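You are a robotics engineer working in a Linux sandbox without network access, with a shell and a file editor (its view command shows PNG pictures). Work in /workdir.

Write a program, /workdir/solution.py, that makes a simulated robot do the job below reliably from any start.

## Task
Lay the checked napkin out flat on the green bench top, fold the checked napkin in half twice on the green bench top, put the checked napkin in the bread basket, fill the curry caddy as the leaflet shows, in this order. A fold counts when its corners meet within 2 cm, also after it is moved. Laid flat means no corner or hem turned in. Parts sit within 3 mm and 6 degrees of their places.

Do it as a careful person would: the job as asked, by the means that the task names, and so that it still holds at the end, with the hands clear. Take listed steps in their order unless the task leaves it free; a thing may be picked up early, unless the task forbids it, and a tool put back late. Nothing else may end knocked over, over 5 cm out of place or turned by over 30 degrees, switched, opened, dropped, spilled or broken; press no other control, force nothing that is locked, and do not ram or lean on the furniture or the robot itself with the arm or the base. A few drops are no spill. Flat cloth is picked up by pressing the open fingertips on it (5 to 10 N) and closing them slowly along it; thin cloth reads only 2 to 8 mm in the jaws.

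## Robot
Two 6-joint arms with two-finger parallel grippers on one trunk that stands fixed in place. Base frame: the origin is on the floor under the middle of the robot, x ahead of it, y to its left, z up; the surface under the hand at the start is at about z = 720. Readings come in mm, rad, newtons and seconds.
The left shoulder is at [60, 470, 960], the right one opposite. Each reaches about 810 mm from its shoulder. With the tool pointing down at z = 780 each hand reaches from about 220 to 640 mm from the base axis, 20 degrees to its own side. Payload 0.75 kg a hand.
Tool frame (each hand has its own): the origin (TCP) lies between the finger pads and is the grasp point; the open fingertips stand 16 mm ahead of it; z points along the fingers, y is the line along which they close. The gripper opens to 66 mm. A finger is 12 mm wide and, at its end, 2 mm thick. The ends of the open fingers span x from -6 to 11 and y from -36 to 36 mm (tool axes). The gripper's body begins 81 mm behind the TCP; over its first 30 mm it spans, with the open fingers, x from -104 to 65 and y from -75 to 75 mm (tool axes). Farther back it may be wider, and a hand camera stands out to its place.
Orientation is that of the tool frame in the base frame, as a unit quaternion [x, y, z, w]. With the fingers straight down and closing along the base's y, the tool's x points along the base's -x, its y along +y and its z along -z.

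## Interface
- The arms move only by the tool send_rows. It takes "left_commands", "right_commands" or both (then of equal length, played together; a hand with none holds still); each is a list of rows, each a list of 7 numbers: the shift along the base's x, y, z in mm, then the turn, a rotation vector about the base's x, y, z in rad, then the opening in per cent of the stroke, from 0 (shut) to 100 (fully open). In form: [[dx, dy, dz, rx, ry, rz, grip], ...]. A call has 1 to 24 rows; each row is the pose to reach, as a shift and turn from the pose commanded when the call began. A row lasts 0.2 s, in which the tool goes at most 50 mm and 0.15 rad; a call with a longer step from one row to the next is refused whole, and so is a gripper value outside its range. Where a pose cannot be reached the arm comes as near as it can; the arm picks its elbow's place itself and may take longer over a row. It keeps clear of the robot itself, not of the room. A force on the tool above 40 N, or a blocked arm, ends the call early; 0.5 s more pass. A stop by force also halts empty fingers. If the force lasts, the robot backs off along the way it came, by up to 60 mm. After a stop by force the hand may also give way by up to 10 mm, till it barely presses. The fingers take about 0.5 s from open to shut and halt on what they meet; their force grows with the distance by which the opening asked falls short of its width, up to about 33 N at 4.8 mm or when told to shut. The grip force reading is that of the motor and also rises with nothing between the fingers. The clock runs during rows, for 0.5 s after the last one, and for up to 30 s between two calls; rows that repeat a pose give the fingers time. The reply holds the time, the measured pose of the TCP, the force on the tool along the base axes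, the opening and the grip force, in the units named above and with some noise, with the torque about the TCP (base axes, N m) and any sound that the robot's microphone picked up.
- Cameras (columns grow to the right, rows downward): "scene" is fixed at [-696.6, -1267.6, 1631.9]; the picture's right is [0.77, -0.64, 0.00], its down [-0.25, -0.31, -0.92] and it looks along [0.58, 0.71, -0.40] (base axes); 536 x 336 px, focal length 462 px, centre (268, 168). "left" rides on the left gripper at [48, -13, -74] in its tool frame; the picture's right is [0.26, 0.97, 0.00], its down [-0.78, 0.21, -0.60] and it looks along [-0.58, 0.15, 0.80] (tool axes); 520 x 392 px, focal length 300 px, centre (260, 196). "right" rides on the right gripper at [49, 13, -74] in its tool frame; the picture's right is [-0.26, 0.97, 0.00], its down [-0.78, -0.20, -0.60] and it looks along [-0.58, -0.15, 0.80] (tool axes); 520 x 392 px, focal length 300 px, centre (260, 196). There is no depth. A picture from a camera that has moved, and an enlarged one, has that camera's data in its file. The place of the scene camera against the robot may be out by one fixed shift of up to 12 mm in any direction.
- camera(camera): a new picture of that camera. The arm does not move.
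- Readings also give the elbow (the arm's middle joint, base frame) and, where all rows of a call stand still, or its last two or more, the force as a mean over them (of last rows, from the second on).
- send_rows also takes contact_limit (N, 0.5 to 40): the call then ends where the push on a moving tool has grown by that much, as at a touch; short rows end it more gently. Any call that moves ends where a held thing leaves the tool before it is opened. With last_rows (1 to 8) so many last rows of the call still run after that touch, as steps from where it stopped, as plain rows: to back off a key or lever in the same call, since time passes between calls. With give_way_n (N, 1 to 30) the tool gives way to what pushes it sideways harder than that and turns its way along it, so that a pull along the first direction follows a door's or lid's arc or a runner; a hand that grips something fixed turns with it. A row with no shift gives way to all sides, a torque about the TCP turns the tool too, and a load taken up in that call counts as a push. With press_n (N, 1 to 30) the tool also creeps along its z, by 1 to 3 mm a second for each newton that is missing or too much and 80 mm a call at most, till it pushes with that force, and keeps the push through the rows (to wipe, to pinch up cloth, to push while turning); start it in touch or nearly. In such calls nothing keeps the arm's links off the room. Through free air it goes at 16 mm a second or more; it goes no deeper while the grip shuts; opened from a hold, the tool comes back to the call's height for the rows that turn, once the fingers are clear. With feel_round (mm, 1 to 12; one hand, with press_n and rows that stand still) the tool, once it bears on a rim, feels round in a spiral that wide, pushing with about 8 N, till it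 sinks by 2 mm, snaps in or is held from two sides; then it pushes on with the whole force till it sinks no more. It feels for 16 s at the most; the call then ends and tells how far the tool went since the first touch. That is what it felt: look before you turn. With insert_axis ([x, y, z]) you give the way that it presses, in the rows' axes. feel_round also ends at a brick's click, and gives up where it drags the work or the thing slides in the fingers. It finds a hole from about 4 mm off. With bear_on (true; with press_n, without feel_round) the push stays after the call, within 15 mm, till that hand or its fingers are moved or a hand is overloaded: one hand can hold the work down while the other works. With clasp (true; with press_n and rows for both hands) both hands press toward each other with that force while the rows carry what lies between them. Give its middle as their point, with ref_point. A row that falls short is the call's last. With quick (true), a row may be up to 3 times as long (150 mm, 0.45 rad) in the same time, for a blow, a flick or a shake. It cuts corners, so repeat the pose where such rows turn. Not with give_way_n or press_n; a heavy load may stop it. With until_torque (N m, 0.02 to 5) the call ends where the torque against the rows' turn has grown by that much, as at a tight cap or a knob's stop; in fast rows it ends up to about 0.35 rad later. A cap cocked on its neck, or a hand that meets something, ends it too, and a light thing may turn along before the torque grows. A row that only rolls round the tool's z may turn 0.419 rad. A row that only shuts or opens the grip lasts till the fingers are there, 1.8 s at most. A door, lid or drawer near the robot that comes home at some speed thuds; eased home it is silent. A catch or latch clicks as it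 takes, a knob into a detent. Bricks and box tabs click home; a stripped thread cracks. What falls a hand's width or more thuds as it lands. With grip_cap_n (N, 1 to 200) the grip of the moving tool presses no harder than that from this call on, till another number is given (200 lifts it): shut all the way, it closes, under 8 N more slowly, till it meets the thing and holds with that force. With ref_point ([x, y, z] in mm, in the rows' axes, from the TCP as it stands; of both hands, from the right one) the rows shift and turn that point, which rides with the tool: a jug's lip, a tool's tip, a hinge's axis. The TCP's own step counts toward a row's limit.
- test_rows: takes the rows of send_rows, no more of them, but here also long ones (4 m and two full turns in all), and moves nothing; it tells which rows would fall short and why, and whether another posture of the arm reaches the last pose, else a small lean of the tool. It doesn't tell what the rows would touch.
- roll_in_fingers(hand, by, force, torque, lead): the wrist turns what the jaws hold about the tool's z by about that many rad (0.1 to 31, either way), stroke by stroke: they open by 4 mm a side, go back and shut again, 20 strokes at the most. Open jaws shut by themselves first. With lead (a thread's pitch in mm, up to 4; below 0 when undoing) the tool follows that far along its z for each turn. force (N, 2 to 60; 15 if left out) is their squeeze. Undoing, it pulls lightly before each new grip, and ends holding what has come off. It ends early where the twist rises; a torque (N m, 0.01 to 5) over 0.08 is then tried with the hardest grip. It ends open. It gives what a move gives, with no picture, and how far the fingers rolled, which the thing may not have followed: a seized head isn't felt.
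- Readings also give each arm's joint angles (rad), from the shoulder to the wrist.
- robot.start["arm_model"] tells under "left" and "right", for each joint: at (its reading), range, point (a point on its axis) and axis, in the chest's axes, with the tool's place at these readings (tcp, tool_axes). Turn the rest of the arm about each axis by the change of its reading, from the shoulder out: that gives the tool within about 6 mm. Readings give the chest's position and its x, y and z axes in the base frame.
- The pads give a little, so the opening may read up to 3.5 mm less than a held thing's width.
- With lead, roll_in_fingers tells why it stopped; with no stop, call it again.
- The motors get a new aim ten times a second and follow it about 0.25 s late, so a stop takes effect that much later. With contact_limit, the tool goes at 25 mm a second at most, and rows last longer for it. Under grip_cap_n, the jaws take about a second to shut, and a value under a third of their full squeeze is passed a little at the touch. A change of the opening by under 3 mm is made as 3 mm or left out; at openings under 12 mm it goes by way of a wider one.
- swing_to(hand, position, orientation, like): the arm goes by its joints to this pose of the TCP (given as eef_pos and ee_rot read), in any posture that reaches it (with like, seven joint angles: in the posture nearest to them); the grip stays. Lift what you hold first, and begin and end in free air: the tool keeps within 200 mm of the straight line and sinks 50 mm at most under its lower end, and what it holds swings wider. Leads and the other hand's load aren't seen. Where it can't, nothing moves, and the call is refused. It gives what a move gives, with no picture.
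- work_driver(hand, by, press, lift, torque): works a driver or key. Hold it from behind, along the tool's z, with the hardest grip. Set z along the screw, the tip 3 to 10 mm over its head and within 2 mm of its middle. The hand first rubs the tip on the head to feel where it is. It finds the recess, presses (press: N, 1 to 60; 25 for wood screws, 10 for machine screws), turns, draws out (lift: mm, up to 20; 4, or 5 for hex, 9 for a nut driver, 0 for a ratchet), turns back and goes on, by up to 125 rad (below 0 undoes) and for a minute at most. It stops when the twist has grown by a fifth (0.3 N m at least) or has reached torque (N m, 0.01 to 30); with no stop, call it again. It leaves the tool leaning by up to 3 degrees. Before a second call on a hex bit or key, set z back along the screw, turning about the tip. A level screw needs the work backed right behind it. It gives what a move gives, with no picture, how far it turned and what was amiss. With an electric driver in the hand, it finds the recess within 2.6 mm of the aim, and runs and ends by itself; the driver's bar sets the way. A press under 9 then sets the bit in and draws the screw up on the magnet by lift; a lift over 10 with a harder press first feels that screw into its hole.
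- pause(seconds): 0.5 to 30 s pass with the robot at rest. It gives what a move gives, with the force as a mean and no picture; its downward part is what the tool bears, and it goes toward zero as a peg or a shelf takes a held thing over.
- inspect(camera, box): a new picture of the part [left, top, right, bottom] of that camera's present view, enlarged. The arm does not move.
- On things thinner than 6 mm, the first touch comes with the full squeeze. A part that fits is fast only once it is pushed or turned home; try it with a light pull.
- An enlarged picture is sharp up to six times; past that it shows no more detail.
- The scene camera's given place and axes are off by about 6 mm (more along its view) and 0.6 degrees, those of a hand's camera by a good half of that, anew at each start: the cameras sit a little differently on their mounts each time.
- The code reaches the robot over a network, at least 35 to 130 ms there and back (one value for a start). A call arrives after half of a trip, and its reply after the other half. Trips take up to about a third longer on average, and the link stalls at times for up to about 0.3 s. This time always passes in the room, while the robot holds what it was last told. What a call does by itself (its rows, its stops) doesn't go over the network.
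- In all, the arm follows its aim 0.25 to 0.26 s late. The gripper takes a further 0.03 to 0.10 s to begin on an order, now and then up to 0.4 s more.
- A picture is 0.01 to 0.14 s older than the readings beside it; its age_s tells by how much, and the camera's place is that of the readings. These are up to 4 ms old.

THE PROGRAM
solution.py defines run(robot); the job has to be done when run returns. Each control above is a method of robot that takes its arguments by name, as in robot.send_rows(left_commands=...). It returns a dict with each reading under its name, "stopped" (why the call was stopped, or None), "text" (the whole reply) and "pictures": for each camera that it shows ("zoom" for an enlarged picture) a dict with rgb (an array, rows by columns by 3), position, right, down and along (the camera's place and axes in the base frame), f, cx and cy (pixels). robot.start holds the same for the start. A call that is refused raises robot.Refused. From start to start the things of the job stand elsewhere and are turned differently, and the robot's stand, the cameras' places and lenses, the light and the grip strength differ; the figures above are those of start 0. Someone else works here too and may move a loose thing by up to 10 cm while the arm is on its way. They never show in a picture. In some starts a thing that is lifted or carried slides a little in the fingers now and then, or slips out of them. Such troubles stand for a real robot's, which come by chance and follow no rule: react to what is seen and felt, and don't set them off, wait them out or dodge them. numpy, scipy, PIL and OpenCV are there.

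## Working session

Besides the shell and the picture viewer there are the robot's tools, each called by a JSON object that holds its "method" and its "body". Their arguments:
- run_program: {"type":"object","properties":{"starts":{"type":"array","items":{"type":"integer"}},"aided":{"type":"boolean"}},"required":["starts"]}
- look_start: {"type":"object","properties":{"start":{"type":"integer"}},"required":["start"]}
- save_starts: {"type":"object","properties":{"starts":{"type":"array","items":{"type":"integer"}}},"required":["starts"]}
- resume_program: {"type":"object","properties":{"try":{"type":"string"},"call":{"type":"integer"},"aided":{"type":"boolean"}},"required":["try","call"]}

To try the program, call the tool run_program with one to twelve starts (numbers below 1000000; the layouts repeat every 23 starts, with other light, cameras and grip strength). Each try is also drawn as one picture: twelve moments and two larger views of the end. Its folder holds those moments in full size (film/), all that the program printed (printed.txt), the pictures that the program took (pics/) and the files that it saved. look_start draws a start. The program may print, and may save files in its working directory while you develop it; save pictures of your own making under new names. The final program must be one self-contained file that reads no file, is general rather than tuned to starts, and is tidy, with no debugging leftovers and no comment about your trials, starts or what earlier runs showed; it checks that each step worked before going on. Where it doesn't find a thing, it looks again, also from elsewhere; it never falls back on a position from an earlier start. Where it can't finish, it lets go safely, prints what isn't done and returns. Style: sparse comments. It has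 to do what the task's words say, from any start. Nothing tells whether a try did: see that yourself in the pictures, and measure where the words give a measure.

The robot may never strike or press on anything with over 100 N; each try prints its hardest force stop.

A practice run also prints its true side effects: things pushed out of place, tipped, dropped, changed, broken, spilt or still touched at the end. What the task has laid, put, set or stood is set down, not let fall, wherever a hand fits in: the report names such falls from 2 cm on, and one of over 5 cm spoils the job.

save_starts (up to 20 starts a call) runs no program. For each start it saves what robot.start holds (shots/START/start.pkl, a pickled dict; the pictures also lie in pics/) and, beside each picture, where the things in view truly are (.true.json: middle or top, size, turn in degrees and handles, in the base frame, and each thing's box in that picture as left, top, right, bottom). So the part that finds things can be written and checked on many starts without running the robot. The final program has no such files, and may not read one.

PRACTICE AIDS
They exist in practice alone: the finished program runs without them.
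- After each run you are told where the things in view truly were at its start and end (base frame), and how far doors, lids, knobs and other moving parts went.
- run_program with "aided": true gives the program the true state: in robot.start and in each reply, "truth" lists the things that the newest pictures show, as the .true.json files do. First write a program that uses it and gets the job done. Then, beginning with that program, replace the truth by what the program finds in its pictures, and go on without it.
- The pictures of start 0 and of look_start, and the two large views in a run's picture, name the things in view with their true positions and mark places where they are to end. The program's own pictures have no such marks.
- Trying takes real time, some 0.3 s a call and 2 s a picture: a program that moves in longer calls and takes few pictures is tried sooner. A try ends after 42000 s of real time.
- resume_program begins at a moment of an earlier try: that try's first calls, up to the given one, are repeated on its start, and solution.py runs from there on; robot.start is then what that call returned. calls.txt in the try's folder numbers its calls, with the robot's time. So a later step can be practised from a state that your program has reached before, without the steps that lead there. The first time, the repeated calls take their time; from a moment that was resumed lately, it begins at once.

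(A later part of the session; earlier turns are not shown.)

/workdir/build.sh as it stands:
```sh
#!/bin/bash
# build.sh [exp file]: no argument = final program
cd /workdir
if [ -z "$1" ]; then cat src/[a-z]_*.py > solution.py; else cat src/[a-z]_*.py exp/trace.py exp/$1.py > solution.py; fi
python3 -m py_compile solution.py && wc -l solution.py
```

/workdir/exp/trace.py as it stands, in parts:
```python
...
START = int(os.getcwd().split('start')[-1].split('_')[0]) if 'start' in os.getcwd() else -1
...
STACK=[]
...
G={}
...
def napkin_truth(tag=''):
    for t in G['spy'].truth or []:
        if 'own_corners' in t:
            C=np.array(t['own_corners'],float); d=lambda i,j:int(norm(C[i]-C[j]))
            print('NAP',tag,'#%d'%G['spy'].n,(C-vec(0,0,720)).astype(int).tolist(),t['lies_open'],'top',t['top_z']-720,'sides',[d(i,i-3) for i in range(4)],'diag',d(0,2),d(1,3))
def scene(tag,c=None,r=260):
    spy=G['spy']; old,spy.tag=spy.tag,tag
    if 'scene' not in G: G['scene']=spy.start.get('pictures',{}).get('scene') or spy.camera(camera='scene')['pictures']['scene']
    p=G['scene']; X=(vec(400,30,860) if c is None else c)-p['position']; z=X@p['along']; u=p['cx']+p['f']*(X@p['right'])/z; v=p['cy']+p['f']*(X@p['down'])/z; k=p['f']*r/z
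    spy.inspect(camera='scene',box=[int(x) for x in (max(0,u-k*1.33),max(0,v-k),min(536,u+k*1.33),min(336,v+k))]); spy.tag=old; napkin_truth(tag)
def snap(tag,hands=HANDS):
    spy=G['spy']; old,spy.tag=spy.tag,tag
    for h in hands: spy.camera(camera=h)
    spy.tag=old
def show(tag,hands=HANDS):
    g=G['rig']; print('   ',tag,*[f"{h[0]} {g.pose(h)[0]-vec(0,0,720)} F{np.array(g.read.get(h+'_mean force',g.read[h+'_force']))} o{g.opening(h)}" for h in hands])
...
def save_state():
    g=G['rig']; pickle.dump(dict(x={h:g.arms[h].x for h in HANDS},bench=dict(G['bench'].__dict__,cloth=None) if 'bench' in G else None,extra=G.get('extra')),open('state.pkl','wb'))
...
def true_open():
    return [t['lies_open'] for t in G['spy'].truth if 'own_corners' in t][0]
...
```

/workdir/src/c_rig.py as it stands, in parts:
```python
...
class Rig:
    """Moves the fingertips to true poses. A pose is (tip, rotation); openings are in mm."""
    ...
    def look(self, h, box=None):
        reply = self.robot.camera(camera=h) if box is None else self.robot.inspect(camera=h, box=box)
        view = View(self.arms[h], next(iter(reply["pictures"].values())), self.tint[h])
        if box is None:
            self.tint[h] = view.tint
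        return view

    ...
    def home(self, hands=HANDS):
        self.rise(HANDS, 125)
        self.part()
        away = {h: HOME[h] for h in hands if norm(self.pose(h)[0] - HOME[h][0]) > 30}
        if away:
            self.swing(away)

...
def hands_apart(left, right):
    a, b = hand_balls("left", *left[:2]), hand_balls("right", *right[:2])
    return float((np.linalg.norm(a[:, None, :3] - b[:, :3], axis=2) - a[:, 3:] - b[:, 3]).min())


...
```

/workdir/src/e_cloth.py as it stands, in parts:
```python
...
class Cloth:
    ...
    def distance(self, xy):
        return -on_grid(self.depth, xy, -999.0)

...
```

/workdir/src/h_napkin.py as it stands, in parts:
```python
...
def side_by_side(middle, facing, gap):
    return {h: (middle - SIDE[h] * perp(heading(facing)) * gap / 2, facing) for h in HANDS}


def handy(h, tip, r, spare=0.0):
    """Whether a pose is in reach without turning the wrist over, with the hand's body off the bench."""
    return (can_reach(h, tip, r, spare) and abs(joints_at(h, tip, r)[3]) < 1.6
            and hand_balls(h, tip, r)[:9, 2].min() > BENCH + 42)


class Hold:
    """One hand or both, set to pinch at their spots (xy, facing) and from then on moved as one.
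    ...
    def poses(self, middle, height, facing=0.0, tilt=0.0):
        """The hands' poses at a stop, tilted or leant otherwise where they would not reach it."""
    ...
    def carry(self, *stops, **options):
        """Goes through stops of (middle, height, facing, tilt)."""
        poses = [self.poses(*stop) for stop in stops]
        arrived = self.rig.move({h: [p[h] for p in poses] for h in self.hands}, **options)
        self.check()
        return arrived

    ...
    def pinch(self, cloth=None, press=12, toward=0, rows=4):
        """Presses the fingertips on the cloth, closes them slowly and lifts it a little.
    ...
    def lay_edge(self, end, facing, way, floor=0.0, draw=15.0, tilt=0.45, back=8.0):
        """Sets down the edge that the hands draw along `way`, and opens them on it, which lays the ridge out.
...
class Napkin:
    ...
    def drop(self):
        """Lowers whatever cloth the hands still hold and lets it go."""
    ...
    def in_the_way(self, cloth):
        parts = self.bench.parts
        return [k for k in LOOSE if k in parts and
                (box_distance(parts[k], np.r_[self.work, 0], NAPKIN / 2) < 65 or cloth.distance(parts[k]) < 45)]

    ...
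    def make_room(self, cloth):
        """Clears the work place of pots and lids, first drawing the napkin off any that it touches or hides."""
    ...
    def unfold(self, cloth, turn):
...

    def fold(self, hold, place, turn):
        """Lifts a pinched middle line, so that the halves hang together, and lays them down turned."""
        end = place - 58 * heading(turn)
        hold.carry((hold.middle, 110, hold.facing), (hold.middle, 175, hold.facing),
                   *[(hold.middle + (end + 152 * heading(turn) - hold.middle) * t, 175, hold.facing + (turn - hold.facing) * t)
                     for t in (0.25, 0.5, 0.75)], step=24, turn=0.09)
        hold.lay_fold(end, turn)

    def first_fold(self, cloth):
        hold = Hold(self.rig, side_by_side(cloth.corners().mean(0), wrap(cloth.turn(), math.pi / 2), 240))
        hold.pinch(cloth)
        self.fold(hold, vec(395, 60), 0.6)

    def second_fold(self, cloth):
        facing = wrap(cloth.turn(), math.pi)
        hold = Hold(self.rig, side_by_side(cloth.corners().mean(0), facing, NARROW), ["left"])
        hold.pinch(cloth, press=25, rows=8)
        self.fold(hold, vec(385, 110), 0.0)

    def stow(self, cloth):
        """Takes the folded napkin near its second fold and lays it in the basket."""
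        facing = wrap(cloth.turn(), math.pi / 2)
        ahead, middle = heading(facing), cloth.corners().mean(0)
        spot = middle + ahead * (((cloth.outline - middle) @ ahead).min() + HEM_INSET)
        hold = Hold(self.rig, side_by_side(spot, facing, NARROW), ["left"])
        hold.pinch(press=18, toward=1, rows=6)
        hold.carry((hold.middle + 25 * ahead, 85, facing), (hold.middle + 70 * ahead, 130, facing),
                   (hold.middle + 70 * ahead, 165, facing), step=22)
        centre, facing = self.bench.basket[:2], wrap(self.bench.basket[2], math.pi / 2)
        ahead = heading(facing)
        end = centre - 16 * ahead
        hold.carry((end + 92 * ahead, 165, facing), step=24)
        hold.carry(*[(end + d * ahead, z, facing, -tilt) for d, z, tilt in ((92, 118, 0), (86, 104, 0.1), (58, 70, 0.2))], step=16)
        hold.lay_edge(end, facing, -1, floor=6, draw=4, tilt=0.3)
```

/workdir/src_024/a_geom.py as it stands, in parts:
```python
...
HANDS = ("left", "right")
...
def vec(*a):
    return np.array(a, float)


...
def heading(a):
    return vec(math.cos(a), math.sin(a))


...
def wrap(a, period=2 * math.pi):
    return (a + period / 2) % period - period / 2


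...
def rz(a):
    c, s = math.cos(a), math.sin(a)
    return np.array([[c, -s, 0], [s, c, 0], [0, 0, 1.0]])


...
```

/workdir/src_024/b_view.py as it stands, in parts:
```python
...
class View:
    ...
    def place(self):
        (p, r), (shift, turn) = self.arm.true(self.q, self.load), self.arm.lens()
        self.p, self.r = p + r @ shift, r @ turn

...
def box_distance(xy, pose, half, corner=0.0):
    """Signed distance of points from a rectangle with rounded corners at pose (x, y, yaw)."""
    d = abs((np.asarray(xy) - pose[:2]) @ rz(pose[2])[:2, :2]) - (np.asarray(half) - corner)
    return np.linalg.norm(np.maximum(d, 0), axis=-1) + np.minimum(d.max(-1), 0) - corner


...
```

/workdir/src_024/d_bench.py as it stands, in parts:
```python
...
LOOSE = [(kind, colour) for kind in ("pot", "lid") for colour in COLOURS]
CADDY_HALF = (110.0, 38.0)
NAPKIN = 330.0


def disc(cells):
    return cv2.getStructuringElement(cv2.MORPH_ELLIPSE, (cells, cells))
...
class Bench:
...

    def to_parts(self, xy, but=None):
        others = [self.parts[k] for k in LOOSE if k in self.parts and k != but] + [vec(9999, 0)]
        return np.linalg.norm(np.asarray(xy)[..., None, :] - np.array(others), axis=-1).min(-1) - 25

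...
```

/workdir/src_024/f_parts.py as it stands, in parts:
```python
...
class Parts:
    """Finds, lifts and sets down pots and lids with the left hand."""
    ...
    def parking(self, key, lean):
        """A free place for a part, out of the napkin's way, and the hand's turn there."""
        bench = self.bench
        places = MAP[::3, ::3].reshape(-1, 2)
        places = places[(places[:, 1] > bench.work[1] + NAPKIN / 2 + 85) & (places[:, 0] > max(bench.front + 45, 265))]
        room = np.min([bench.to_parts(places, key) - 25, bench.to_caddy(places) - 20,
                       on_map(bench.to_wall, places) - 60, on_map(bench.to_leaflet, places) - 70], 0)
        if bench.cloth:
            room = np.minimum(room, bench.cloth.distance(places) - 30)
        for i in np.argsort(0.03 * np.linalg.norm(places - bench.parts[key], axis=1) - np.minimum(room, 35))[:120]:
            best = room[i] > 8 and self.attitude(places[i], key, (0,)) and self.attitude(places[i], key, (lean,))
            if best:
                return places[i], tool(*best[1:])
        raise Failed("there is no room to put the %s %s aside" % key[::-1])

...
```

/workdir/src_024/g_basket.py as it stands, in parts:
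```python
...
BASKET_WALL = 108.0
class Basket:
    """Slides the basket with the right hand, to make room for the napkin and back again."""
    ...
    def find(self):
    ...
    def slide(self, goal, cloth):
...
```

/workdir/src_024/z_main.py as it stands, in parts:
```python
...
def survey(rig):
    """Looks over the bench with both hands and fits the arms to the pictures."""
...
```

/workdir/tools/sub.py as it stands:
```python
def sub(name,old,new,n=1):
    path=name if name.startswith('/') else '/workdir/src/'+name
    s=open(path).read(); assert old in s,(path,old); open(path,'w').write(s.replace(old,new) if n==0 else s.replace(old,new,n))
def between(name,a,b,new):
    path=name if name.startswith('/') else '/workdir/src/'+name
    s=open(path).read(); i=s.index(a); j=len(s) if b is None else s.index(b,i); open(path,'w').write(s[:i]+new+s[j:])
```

```bash
cd /workdir && cat src/a_geom.py; grep -n "NAP\|spots\|weave\|touch\| up " runs/028_start8/log.txt | head -30; echo; grep -n "NAP\|spots\|weave\| up " runs/024_start8/log.txt | head -10
```

```text
"""Lays out and folds the napkin, puts it in the basket, then fills the curry caddy."""
import itertools
import math

import cv2
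import numpy as np
from scipy import ndimage
from scipy.optimize import least_squares
from scipy.spatial.transform import Rotation

HANDS = ("left", "right")
SIDE = {"left": -1.0, "right": 1.0}
BENCH = 720.0
TIP = 16.0
UP = np.array([0.0, 0.0, 1.0])


class Failed(Exception):
    pass


# ---------------------------------------------------------------- geometry

def vec(*a):
    return np.array(a, float)


def norm(v):
    return float(np.linalg.norm(v))


def unit(v):
    return np.asarray(v, float) / (norm(v) + 1e-12)


def heading(a):
    return vec(math.cos(a), math.sin(a))


def angle(v):
    return math.atan2(v[1], v[0])


def wrap(a, period=2 * math.pi):
    return (a + period / 2) % period - period / 2


def perp(v):
    return vec(-v[1], v[0])


def above(xy, height=0.0):
    return vec(xy[0], xy[1], BENCH + height)


def rot(v):
    return cv2.Rodrigues(np.asarray(v, float))[0]


def rotvec(m):
    return Rotation.from_matrix(m).as_rotvec()


def rz(a):
    c, s = math.cos(a), math.sin(a)
    return np.array([[c, -s, 0], [s, c, 0], [0, 0, 1.0]])


def ry(a):
    c, s = math.cos(a), math.sin(a)
    return np.array([[c, 0, s], [0, 1.0, 0], [-s, 0, c]])


def tool(yaw, lean=0.0, toward=None):
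    """Fingers down, closing across `yaw`, their tips swung by `lean` toward `toward`."""
    toward = yaw if toward is None else toward
    return rz(toward) @ ry(-lean) @ rz(yaw - toward) @ ry(math.pi)


# ---------------------------------------------------------------- arm model

LOW = vec(-3.054, -1.815, 0.035, -3.054, -1.833, -3.054)
HIGH = vec(3.054, 1.222, 3.107, 3.054, 2.199, 3.054)
UPPER, BEND, FORE, HAND = 305.9, 0.1963, 300.0, 200.0


def shoulder(h):
    return vec(60, -470 * SIDE[h], 960)


def bearing(h, p):
    return angle(np.asarray(p)[:2] - shoulder(h)[:2])


def chain(h, q):
    """Elbow, wrist, TCP, forearm frame, wrist frame and tool frame at joint angles q."""
    s = SIDE[h]
    base = rz(s * q[0])
    fore = base @ ry(q[1] + q[2])
    rolled = fore @ rz(s * q[3])
    r = rolled @ ry(q[4]) @ rz(s * q[5])
    elbow = shoulder(h) + UPPER * (base @ ry(q[1] + BEND))[:, 2]
    wrist = elbow + FORE * fore[:, 2]
    return elbow, wrist, wrist + HAND * r[:, 2], fore, rolled, r


def ik(h, p, r):
    s = SIDE[h]
    w = p - HAND * r[:, 2] - shoulder(h)
    c = (w @ w - UPPER ** 2 - FORE ** 2) / (2 * UPPER * FORE)
    e = math.acos(max(-1.0, min(1.0, c)))
    up = math.atan2(math.hypot(w[0], w[1]), w[2]) - math.atan2(FORE * math.sin(e), UPPER + FORE * math.cos(e))
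    m = (rz(angle(w)) @ ry(up + e)).T @ r
    return vec(s * angle(w), up - BEND, e + BEND, s * math.atan2(m[1, 2], m[0, 2]),
               math.acos(max(-1.0, min(1.0, m[2, 2]))), s * math.atan2(m[2, 1], -m[2, 0]))


def reachable(h, p, r, spare=0.0):
    """Whether the pose is within the joints' ranges, with neither elbow nor wrist stretched straight."""
    q = ik(h, p, r)
    inside = (q > LOW + 0.08).all() and (q < HIGH - 0.08).all() and abs(q[5]) < 2.95 - 2 * spare
    return bool(inside and q[2] > 0.55 and q[4] > 0.3 + spare)


def weight_torques(h, q):
    elbow, wrist, _, fore, rolled, r = chain(h, q)
    s = shoulder(h)
    hand = wrist + 85 * r[:, 2]
    lever = [(0, UP), (0.8 * (elbow - s) / 2 + 0.7 * ((elbow + wrist) / 2 - s) + 0.9 * (hand - s), fore[:, 1]),
             (0.7 * (wrist - elbow) / 2 + 0.9 * (hand - elbow), fore[:, 1]),
             (0.9 * (hand - wrist), SIDE[h] * fore[:, 2]), (0.9 * (hand - wrist), rolled[:, 1])]
    return vec(0, *[(a[0] * x[1] - a[1] * x[0]) * -0.00981 for a, x in lever[1:]], 0)
2:NAP look #6 [[572, -135, 6], [261, -122, 1], [259, 207, 1], [577, 185, 19]] 0.95 top 19.0 sides [311, 329, 319, 320] diag 463 440
4:  weave_shift #10-10 t=72 (_ [427.3 163.5] 0.01) -> [-1.1 -0.4]
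5:  weave_shift #11-11 t=72 (_ [428.7 -76.5] 0.01) -> [-1.2 -5.6]
6:    touch l [428.2 161.8   3.7] F[ 0.6 -1.4 11.7] o60.1 r [426.6 -79.6   0.7] F[ 4.2  3.6 11.1] o59.6
7:     spots {left:([427.3 163.5] 0.01) right:([428.7 -76.5] 0.01)} leans {left:-0.00 right:-0.00} floor {left:2.44 right:-0.33}
8:    up l [424.4 165.7  36.7] F[ 2.9 -2.5 -2.3] o2.0 r [422.  -84.6  30.7] F[ 1.1  0.2 -2.6] o1.7
9:NAP up #18 [[541, -142, 6], [277, -112, 1], [294, 209, 17], [548, 185, 20]] 0.79 top 52.0 sides [265, 321, 255, 327] diag 429 402
10:NAP hang2 #21 [[561, -58, 48], [516, -42, 28], [387, 254, 66], [426, 231, 40]] 0.13 top 195.0 sides [51, 325, 52, 319] diag 357 287
12:NAP look #30 [[560, -54, 5], [549, -18, 1], [338, 222, 34], [382, 221, 21]] 0.52 top 34.0 sides [37, 321, 45, 327] diag 355 292
15:  weave_shift #33-33 t=107 (_ [449.4  73.5] -1.01) -> [ 0.1 -1.5]
16:  weave_shift #34-34 t=107 (_ [364.6  20.5] -1.01) -> [2.9 1.6]
17:    touch l [447.2  70.5   4.6] F[ 0.8 -0.4 11.7] o59.6 r [368.7  23.3   5.1] F[ 2.1  3.8 11.3] o60.1
18:     spots {left:([449.4  73.5] -1.01) right:([364.6  20.5] -1.01)} leans {left:0.35 right:0.40} floor {left:0.70 right:1.38}
19:    up l [443.1  72.2  33.6] F[ 0.3 -0.8 -3. ] o2.4 r [369.6  20.4  36.4] F[ 1.5  3.  -2.3] o6.2
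20:NAP up #41 [[547, -21, 6], [535, 1, 1], [349, 203, 12], [396, 196, 14]] 0.43 top 62.0 sides [25, 274, 47, 264] diag 299 239
21:NAP high #44 [[535, -2, 5], [521, 26, 1], [377, 181, 1], [426, 169, 14]] 0.35 top 112.0 sides [31, 211, 52, 202] diag 241 172
23:NAP hang2 #46 [[513, 174, 42], [497, 167, 52], [464, 128, 14], [472, 180, 65]] 0.11 top 211.0 sides [20, 63, 73, 47] diag 72 31
25:NAP look #54 [[463, 198, 3], [444, 190, 1], [426, 156, 1], [397, 190, 1]] 0.26 top 41.0 sides [20, 38, 44, 66] diag 56 47
33:    touch l [340.  158.5   4.7] F[ 1.9 -2.  14.7] o60.2 r [345.2  60.2   5.4] F[ 2.5  4.  13. ] o59.4
34:     spots {left:([334.7 162.3] 0.08) right:([342.8  62.6] 0.08)} leans {left:0.35 right:0.40} floor {left:1.56 right:1.56}
35:    up l [361.9 161.6  37.6] F[-0.6  0.4 -3.7] o7.8 r [372.5  61.4  34.8] F[-0.5  0.3 -3.2] o4.3
36:NAP up #75 [[456, 204, 5], [441, 198, 1], [445, 162, 1], [393, 190, 1]] 0.2 top 73.0 sides [16, 36, 59, 64] diag 43 48
37:    touch l [354.7 -63.1   7.3] F[ 1.5 -2.7  5.6] o7.8 r [ 357.4 -165.6    9.6] F[-0.5 -0.9 10.9] o4.3
40:NAP end #87 [[456, -39, 5], [431, -89, 5], [403, -128, 4], [388, -68, 4]] 0.23 top 39.0 sides [55, 48, 61, 73] diag 103 47

2:NAP look #5 [[572, -135, 6], [261, -122, 1], [259, 207, 1], [577, 185, 19]] 0.95 top 19.0 sides [311, 329, 319, 320] diag 463 440
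4:  weave_shift #9-9 t=70 (_ [431.3 163.5] 0.01) -> [-1.  -0.3]
5:  weave_shift #10-10 t=70 (_ [432.7 -76.5] 0.01) -> [-1.4 -5.2]
8:    up l [427.4 160.   38.1] F[ 4.1 -3.6 -3.2] o1.8 r [425.5 -79.3  30.1] F[ 3.9  4.3 -2.7] o1.8
9:NAP up #17 [[542, -145, 5], [282, -124, 1], [288, 202, 4], [551, 184, 20]] 0.81 top 52.0 sides [260, 326, 264, 329] diag 430 409
12:NAP look #26 [[461, -135, 10], [469, -131, 1], [470, 182, 5], [465, 171, 19]] 0.47 top 38.0 sides [12, 313, 18, 306] diag 317 302
38:NAP look #80 [[474, -96, 16], [483, -105, 0], [504, 128, 1], [505, 117, 4]] 0.39 top 29.0 sides [20, 233, 11, 215] diag 226 223
```

```bash
cd /workdir
python3 - <<'E'
import sys; sys.path.insert(0,'tools')
from sub import *
sub('h_napkin.py','hold.pinch(cloth, press=25, rows=8)','hold.pinch(cloth, press=14, rows=6)')
sub('h_napkin.py','''        return [k for k in LOOSE if k in parts and
                (box_distance(parts[k], np.r_[self.work, 0], NAPKIN / 2) < 65 or cloth.distance(parts[k]) < 45)]''',
'''        return [k for k in LOOSE if k in parts and (self.bench.to_work(parts[k]) < 65 or cloth.distance(parts[k]) < 45)]''')
sub('d_bench.py','''    def to_parts(self, xy, but=None):''','''    def to_work(self, xy):
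        """How far xy is from where the napkin will lie, open or folded."""
        return np.min([box_distance(xy, np.r_[self.work, 0], NAPKIN / 2), box_distance(xy, HALF_PLACE, (NAPKIN / 4, NAPKIN / 2)) + 12,
                       box_distance(xy, QUARTER_PLACE, NAPKIN / 4) + 12], 0)

    def to_parts(self, xy, but=None):''')
sub('d_bench.py','NAPKIN = 330.0\n','''NAPKIN = 330.0
# middle and turn of the napkin after each fold, where both hands can work close together
HALF_PLACE, QUARTER_PLACE = vec(395, 60, 0.6), vec(385, 110, 0)
''')
sub('f_parts.py','''places = places[(places[:, 1] > bench.work[1] + NAPKIN / 2 + 85) & (places[:, 0] > max(bench.front + 45, 265))]''',
'''places = places[(places[:, 1] > bench.work[1]) & (bench.to_work(places) > 85) & (places[:, 0] > max(bench.front + 45, 265))]''')
sub('h_napkin.py','self.fold(hold, vec(395, 60), 0.6)','self.fold(hold, HALF_PLACE)')
sub('h_napkin.py','self.fold(hold, vec(385, 110), 0.0)','self.fold(hold, QUARTER_PLACE)')
sub('h_napkin.py','''    def fold(self, hold, place, turn):''','''    def fold(self, hold, place):''')
sub('h_napkin.py','''        end = place - 58 * heading(turn)
        hold.carry((hold.middle, 110, hold.facing), (hold.middle, 175, hold.facing),
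                   *[(hold.middle''','''        end, turn = place[:2] - 58 * heading(place[2]), place[2]
        hold.carry((hold.middle, 110, hold.facing), (hold.middle, 175, hold.facing), step=24)
        hold.carry(*[(hold.middle''')
between('h_napkin.py','        centre, facing = self.bench.basket[:2]',None,'''        centre, facing = self.bench.basket[:2], wrap(self.bench.basket[2], math.pi / 2)
        ahead = heading(facing)
        end, rim = centre - 20 * ahead, centre + (BASKET_WALL - 4) * ahead
        # the loose end is drawn in over the far rim, so that it cannot fold under
        hold.carry((rim + 40 * ahead, 160, facing), step=24)
        hold.carry(*[(rim - d * ahead, z, facing, tilt) for d, z, tilt in ((-40, 120, 0), (0, 92, 0), (50, 68, -0.15))], step=16)
        hold.lay_edge(end, facing, -1, floor=6, draw=4, tilt=0.3)
''')
E
grep -n "def box_distance" -A8 src/b_view.py
cat > /tmp/r.py <<'E'
import sys; sys.path.insert(0,'/workdir/tools')
from dev import *
for c,f in (((370,-115),0),((370,-115),.3),((360,-115),.5),((370,-100),.6)):
  c=vec(*c); a=heading(f); rim=c+104*a; end=c-20*a
  hold=Hold(None,side_by_side(vec(345,110),0,100),['left'])
  print(c,f,hold.leans)
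  for stop in [(rim+40*a,160,f),(rim+40*a,120,f),(rim,92,f),(rim-50*a,68,f,-.15),(end+26*a,40,f,-.3),(end+30*a,12,f,-.3),(end,10,f,0),(end-28*a,10,f,0),(end-28*a,100,f,0)]:
    P=hold.poses(*stop); print('   ',[(handy(h,*P[h],0.03),(P[h][1][:2,2]@rz(f)[:2,:2]).round(2).tolist()) for h in HANDS],round(hands_apart(*P.values())))
E
python3 /tmp/r.py
```

```text
269:def box_distance(xy, pose, half, corner=0.0):
270-    """Signed distance of points from a rectangle with rounded corners at pose (x, y, yaw)."""
271-    d = abs((np.asarray(xy) - pose[:2]) @ rz(pose[2])[:2, :2]) - (np.asarray(half) - corner)
272-    return np.linalg.norm(np.maximum(d, 0), axis=-1) + np.minimum(d.max(-1), 0) - corner
273-
274-
275-def basket_edge(view):
276-    """Pixels where the wicker meets the bench."""
277-    wicker = (view.a > 0.22) & (view.a < 0.65) & (view.b < -0.12) & (view.b > -0.9)
[ 370. -115.] 0 {'left': np.float64(0.3499999999999999), 'right': np.float64(0.39999999999999986)}
    [(np.True_, [0.45, -0.34]), (np.True_, [0.0, 0.39])] 26
    [(np.True_, [0.41, -0.34]), (np.True_, [0.0, 0.39])] 24
    [(np.True_, [0.19, -0.34]), (np.True_, [0.0, 0.39])] 26
    [(np.True_, [-0.05, -0.34]), (np.True_, [-0.14, 0.39])] 25
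    [(np.True_, [-0.23, -0.34]), (np.True_, [-0.27, 0.39])] 24
    [(np.True_, [-0.14, -0.34]), (np.True_, [-0.27, 0.39])] 26
    [(np.True_, [0.0, -0.34]), (np.True_, [0.0, 0.39])] 24
    [(np.True_, [0.0, -0.34]), (np.True_, [0.0, 0.39])] 24
    [(np.True_, [0.0, -0.34]), (np.True_, [0.0, 0.39])] 24
[ 370. -115.] 0.3 {'left': np.float64(0.3499999999999999), 'right': np.float64(0.39999999999999986)}
    [(np.True_, [0.09, -0.34]), (np.True_, [0.0, 0.39])] 25
    [(np.True_, [0.05, -0.34]), (np.True_, [0.0, 0.39])] 24
    [(np.True_, [0.0, -0.34]), (np.True_, [0.0, 0.39])] 24
    [(np.True_, [-0.14, -0.34]), (np.True_, [-0.14, 0.39])] 24
    [(np.True_, [-0.28, -0.34]), (np.True_, [-0.27, 0.39])] 24
    [(np.True_, [-0.28, -0.34]), (np.True_, [-0.27, 0.39])] 24
    [(np.True_, [0.0, -0.34]), (np.True_, [0.0, 0.39])] 24
    [(np.True_, [-0.05, -0.34]), (np.True_, [0.0, 0.39])] 24
    [(np.True_, [-0.09, -0.34]), (np.True_, [0.0, 0.39])] 25
[ 360. -115.] 0.5 {'left': np.float64(0.3499999999999999), 'right': np.float64(0.39999999999999986)}
    [(np.True_, [0.0, -0.34]), (np.True_, [0.0, 0.39])] 24
    [(np.True_, [0.0, -0.34]), (np.True_, [0.0, 0.39])] 24
    [(np.True_, [-0.09, -0.34]), (np.True_, [0.0, 0.39])] 25
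    [(np.True_, [-0.19, -0.34]), (np.True_, [-0.14, 0.39])] 24
    [(np.True_, [-0.28, -0.34]), (np.True_, [-0.27, 0.39])] 24
    [(np.True_, [-0.28, -0.34]), (np.True_, [-0.27, 0.39])] 24
    [(np.True_, [0.14, -0.34]), (np.True_, [0.0, 0.39])] 26
    [(np.True_, [-0.32, -0.34]), (np.True_, [0.0, 0.39])] 23
    [(np.True_, [-0.41, -0.34]), (np.True_, [0.0, 0.39])] 24
[ 370. -100.] 0.6 {'left': np.float64(0.3499999999999999), 'right': np.float64(0.39999999999999986)}
    [(np.True_, [-0.14, -0.34]), (np.True_, [0.14, 0.39])] 24
    [(np.True_, [-0.09, -0.34]), (np.True_, [0.09, 0.39])] 26
    [(np.True_, [-0.19, -0.34]), (np.True_, [0.0, 0.39])] 26
    [(np.True_, [-0.23, -0.34]), (np.True_, [-0.14, 0.39])] 25
    [(np.True_, [-0.32, -0.34]), (np.True_, [-0.27, 0.39])] 24
    [(np.True_, [-0.28, -0.34]), (np.True_, [-0.27, 0.39])] 24
    [(np.True_, [0.05, -0.34]), (np.True_, [0.0, 0.39])] 24
    [(np.True_, [-0.37, -0.34]), (np.True_, [0.0, 0.39])] 24
    [(np.True_, [-0.45, -0.34]), (np.True_, [0.0, 0.39])] 26
```

```bash
cd /workdir && cat > exp/t4.py <<'E'
_le=Hold.lay_edge
def le(self,end,facing,way,**k):
    if not k:
        k=[dict(tilt=0,back=15),dict(tilt=.45,back=6),dict(tilt=.45,back=15)][(START+G['turn'])%3]; print('     VARIANT',k,'way',way)
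    _le(self,end,facing,way,**k)
Hold.lay_edge=le
_press=Rig.press
def press(self,hands,force):
    if force==6: snap('low',hands)
    _press(self,hands,force)
Rig.press=press
_carry=Hold.carry
def carry(self,*stops,**k):
    fold='fold' in ''.join(STACK)
    if fold and len(stops)==2 and stops[1][1]==175:
        _carry(self,(self.middle,70,self.facing),step=24); show('mid'); snap('mid'); napkin_truth('mid')
        r=_carry(self,*stops,**k); show('hang1'); scene('hang1'); return r
    if 'stow' in STACK and len(stops)==3 and stops[1][1]==92:
        scene('overrim',vec(420,-110,780),150); r=_carry(self,*stops,**k); scene('inrim',vec(420,-110,780),150); return r
    return _carry(self,*stops,**k)
Hold.carry=carry
def body(rig):
    G['bench']=bench=survey(rig); print('survey t=%.0f'%G['spy'].t,len(bench.parts),bench.front,bench.work,bench.basket); save_state()
    parts=Parts(rig,bench); basket=Basket(rig,bench); nap=Napkin(rig,bench,parts,basket)
    G['limit']=470
    cloth=nap.look(); basket.make_room(nap.work,cloth); cloth=nap.make_room(cloth); save_state()
    for turn in range(12):
        if true_open()>.965 or G['spy'].t>(300 if true_open()>.93 else 390): break
        G['turn']=turn
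        try: nap.unfold(cloth,turn)
        except Slipped: nap.drop()
        cloth=nap.look()
    if true_open()<.93: return
    if nap.in_the_way(cloth): cloth=nap.make_room(cloth)
    for f in (nap.first_fold,nap.second_fold):
        print('BASE',G['spy'].n); f(cloth); cloth=nap.look()
    if not cloth.area<.32: return
    start=basket.find(); basket.slide(vec(370,-125,start[2]-wrap(start[2],math.pi/2)+.25),cloth); print('BASE3',G['spy'].n); save_state()
    nap.stow(cloth); rig.home(); basket.find(); napkin_truth('end')
E
./build.sh t4 && for s in 0 4; do python3 tools/mock.py $s 2>&1 | tail -5; tail -n 22 /tmp/mock_start$s/log.txt | cut -c1-200; done
```

```text
1749 solution.py
mock time 247.29999999999995
 look #176-180 t=175 () -> Cloth(0.25)
NAP look #180 [[467, 27, 1], [302, 27, 1], [302, 192, 1], [467, 192, 1]] 0.25 top 60.0 sides [165, 165, 165, 165] diag 233 233
     seen [[303, 29], [465, 27], [467, 191], [305, 193]] box [164. 166.] gaps [3. 3. 3. 3.]
 find #180-182 t=177 () -> [ 436.1 -253.1    0.2]
  find #182-184 t=178 () -> [ 437.5 -248.6    0.2]
  find #190-193 t=189 () -> [ 437.9 -249.     0.2]
  find #199-202 t=200 () -> [ 437.9 -249.1    0.2]
  find #208-211 t=210 () -> [ 437.9 -249.     0.2]
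 slide #182-217 t=218 ([ 370.  -125.     0.2] Cloth(0.25)) -> EXC
MOCK ignores the basket could not be slid to its place
BASE3 217
    touch l [338.1 172.   -9.5] F[0 0 0] o60.0 r [334.5  41.3   0.7] F[0 0 0] o60.0
     spots {left:([345. 160.] 0.00) right:([345.  60.] 0.00)} leans {left:0.35 right:0.40} floor {left:-7.00 right:-3.05}
    up l [384.3 163.9  49.7] F[0 0 0] o2.0 r [376.6  62.4  80.9] F[0 0 0] o2.0
NAP up #225 [[467, 27, 1], [302, 27, 1], [302, 192, 1], [467, 192, 1]] 0.25 top 60.0 sides [165, 165, 165, 165] diag 233 233
NAP overrim #228 [[467, 27, 1], [302, 27, 1], [302, 192, 1], [467, 192, 1]] 0.25 top 60.0 sides [165, 165, 165, 165] diag 233 233
NAP inrim #230 [[467, 27, 1], [302, 27, 1], [302, 192, 1], [467, 192, 1]] 0.25 top 60.0 sides [165, 165, 165, 165] diag 233 233
    touch l [335.2 -72.9 -17.4] F[0 0 0] o2.0 r [ 360.8 -181.8    4.7] F[0 0 0] o2.0
 stow #217-236 t=241 (Cloth(0.25)) -> None
 find #239-241 t=247 () -> [ 431.9 -256.2    0.2]
NAP end #241 [[466, -185, 1], [306, -226, 1], [265, -66, 1], [425, -25, 1]] 0.25 top 60.0 sides [164, 165, 164, 165] diag 233 233
END t=247 real 13
mock time 459.7999999999989
    spot #455-455 t=429 ((lid yellow) [290.6 183.  728.5] _ False) -> [289.8 172.7 728.2]
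      vs truth [-1.2 13.7 -3.8]
    spot #457-457 t=430 ((lid yellow) [289.8 172.7 728.2] _ False) -> [290.7 172.3 733.5]
      vs truth [-0.3 13.3  1.5]
   pick #453-463 t=435 ((lid yellow)) -> (0 [-1.4  0.   4.6])
    set_down #464-469 t=442 ((lid yellow) [454.8 272.6 733.1] M) -> None
   park #463-469 t=442 ((lid yellow) 0 [-1.4  0.   4.6]) -> True
  move_aside #453-469 t=442 ((lid yellow)) -> None
  look #469-472 t=444 () -> Cloth(0.22)
NAP look #472 [[331, 49, 1], [405, -35, 1], [536, -22, 1], [422, 104, 2]] 0.22 top 64.0 sides [111, 131, 169, 106] diag 216 140
     seen [[328, 77], [387, -34], [534, 5], [471, 166]] box [179.1 180.9] gaps [24.8 30.8 22.4 15.4]
 make_room #376-472 t=444 (Cloth(0.22)) -> Cloth(0.22)
    touch l [407.8  70.2   3.5] F[0 0 0] o60.0
     spots {left:([414.  62.] 0.71)} leans {left:-0.00} floor {left:2.46}
    up l [416.3  60.6  65.5] F[0 0 0] o2.0
NAP up #479 [[331, 49, 1], [405, -35, 1], [536, -22, 1], [422, 104, 2]] 0.22 top 64.0 sides [111, 131, 169, 106] diag 216 140
  drop #480-482 t=456 () -> None
 pull #472-482 t=456 (Cloth(0.22) [410.  20.]) -> None
 look #482-486 t=460 () -> Cloth(0.22)
NAP look #486 [[331, 49, 1], [405, -35, 1], [536, -22, 1], [422, 104, 2]] 0.22 top 64.0 sides [111, 131, 169, 106] diag 216 140
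     seen [[328, 79], [387, -34], [534, 3], [475, 164]] box [178.9 181.7] gaps [25.3 28.2 23.6 16.1]
END t=460 real 22
```

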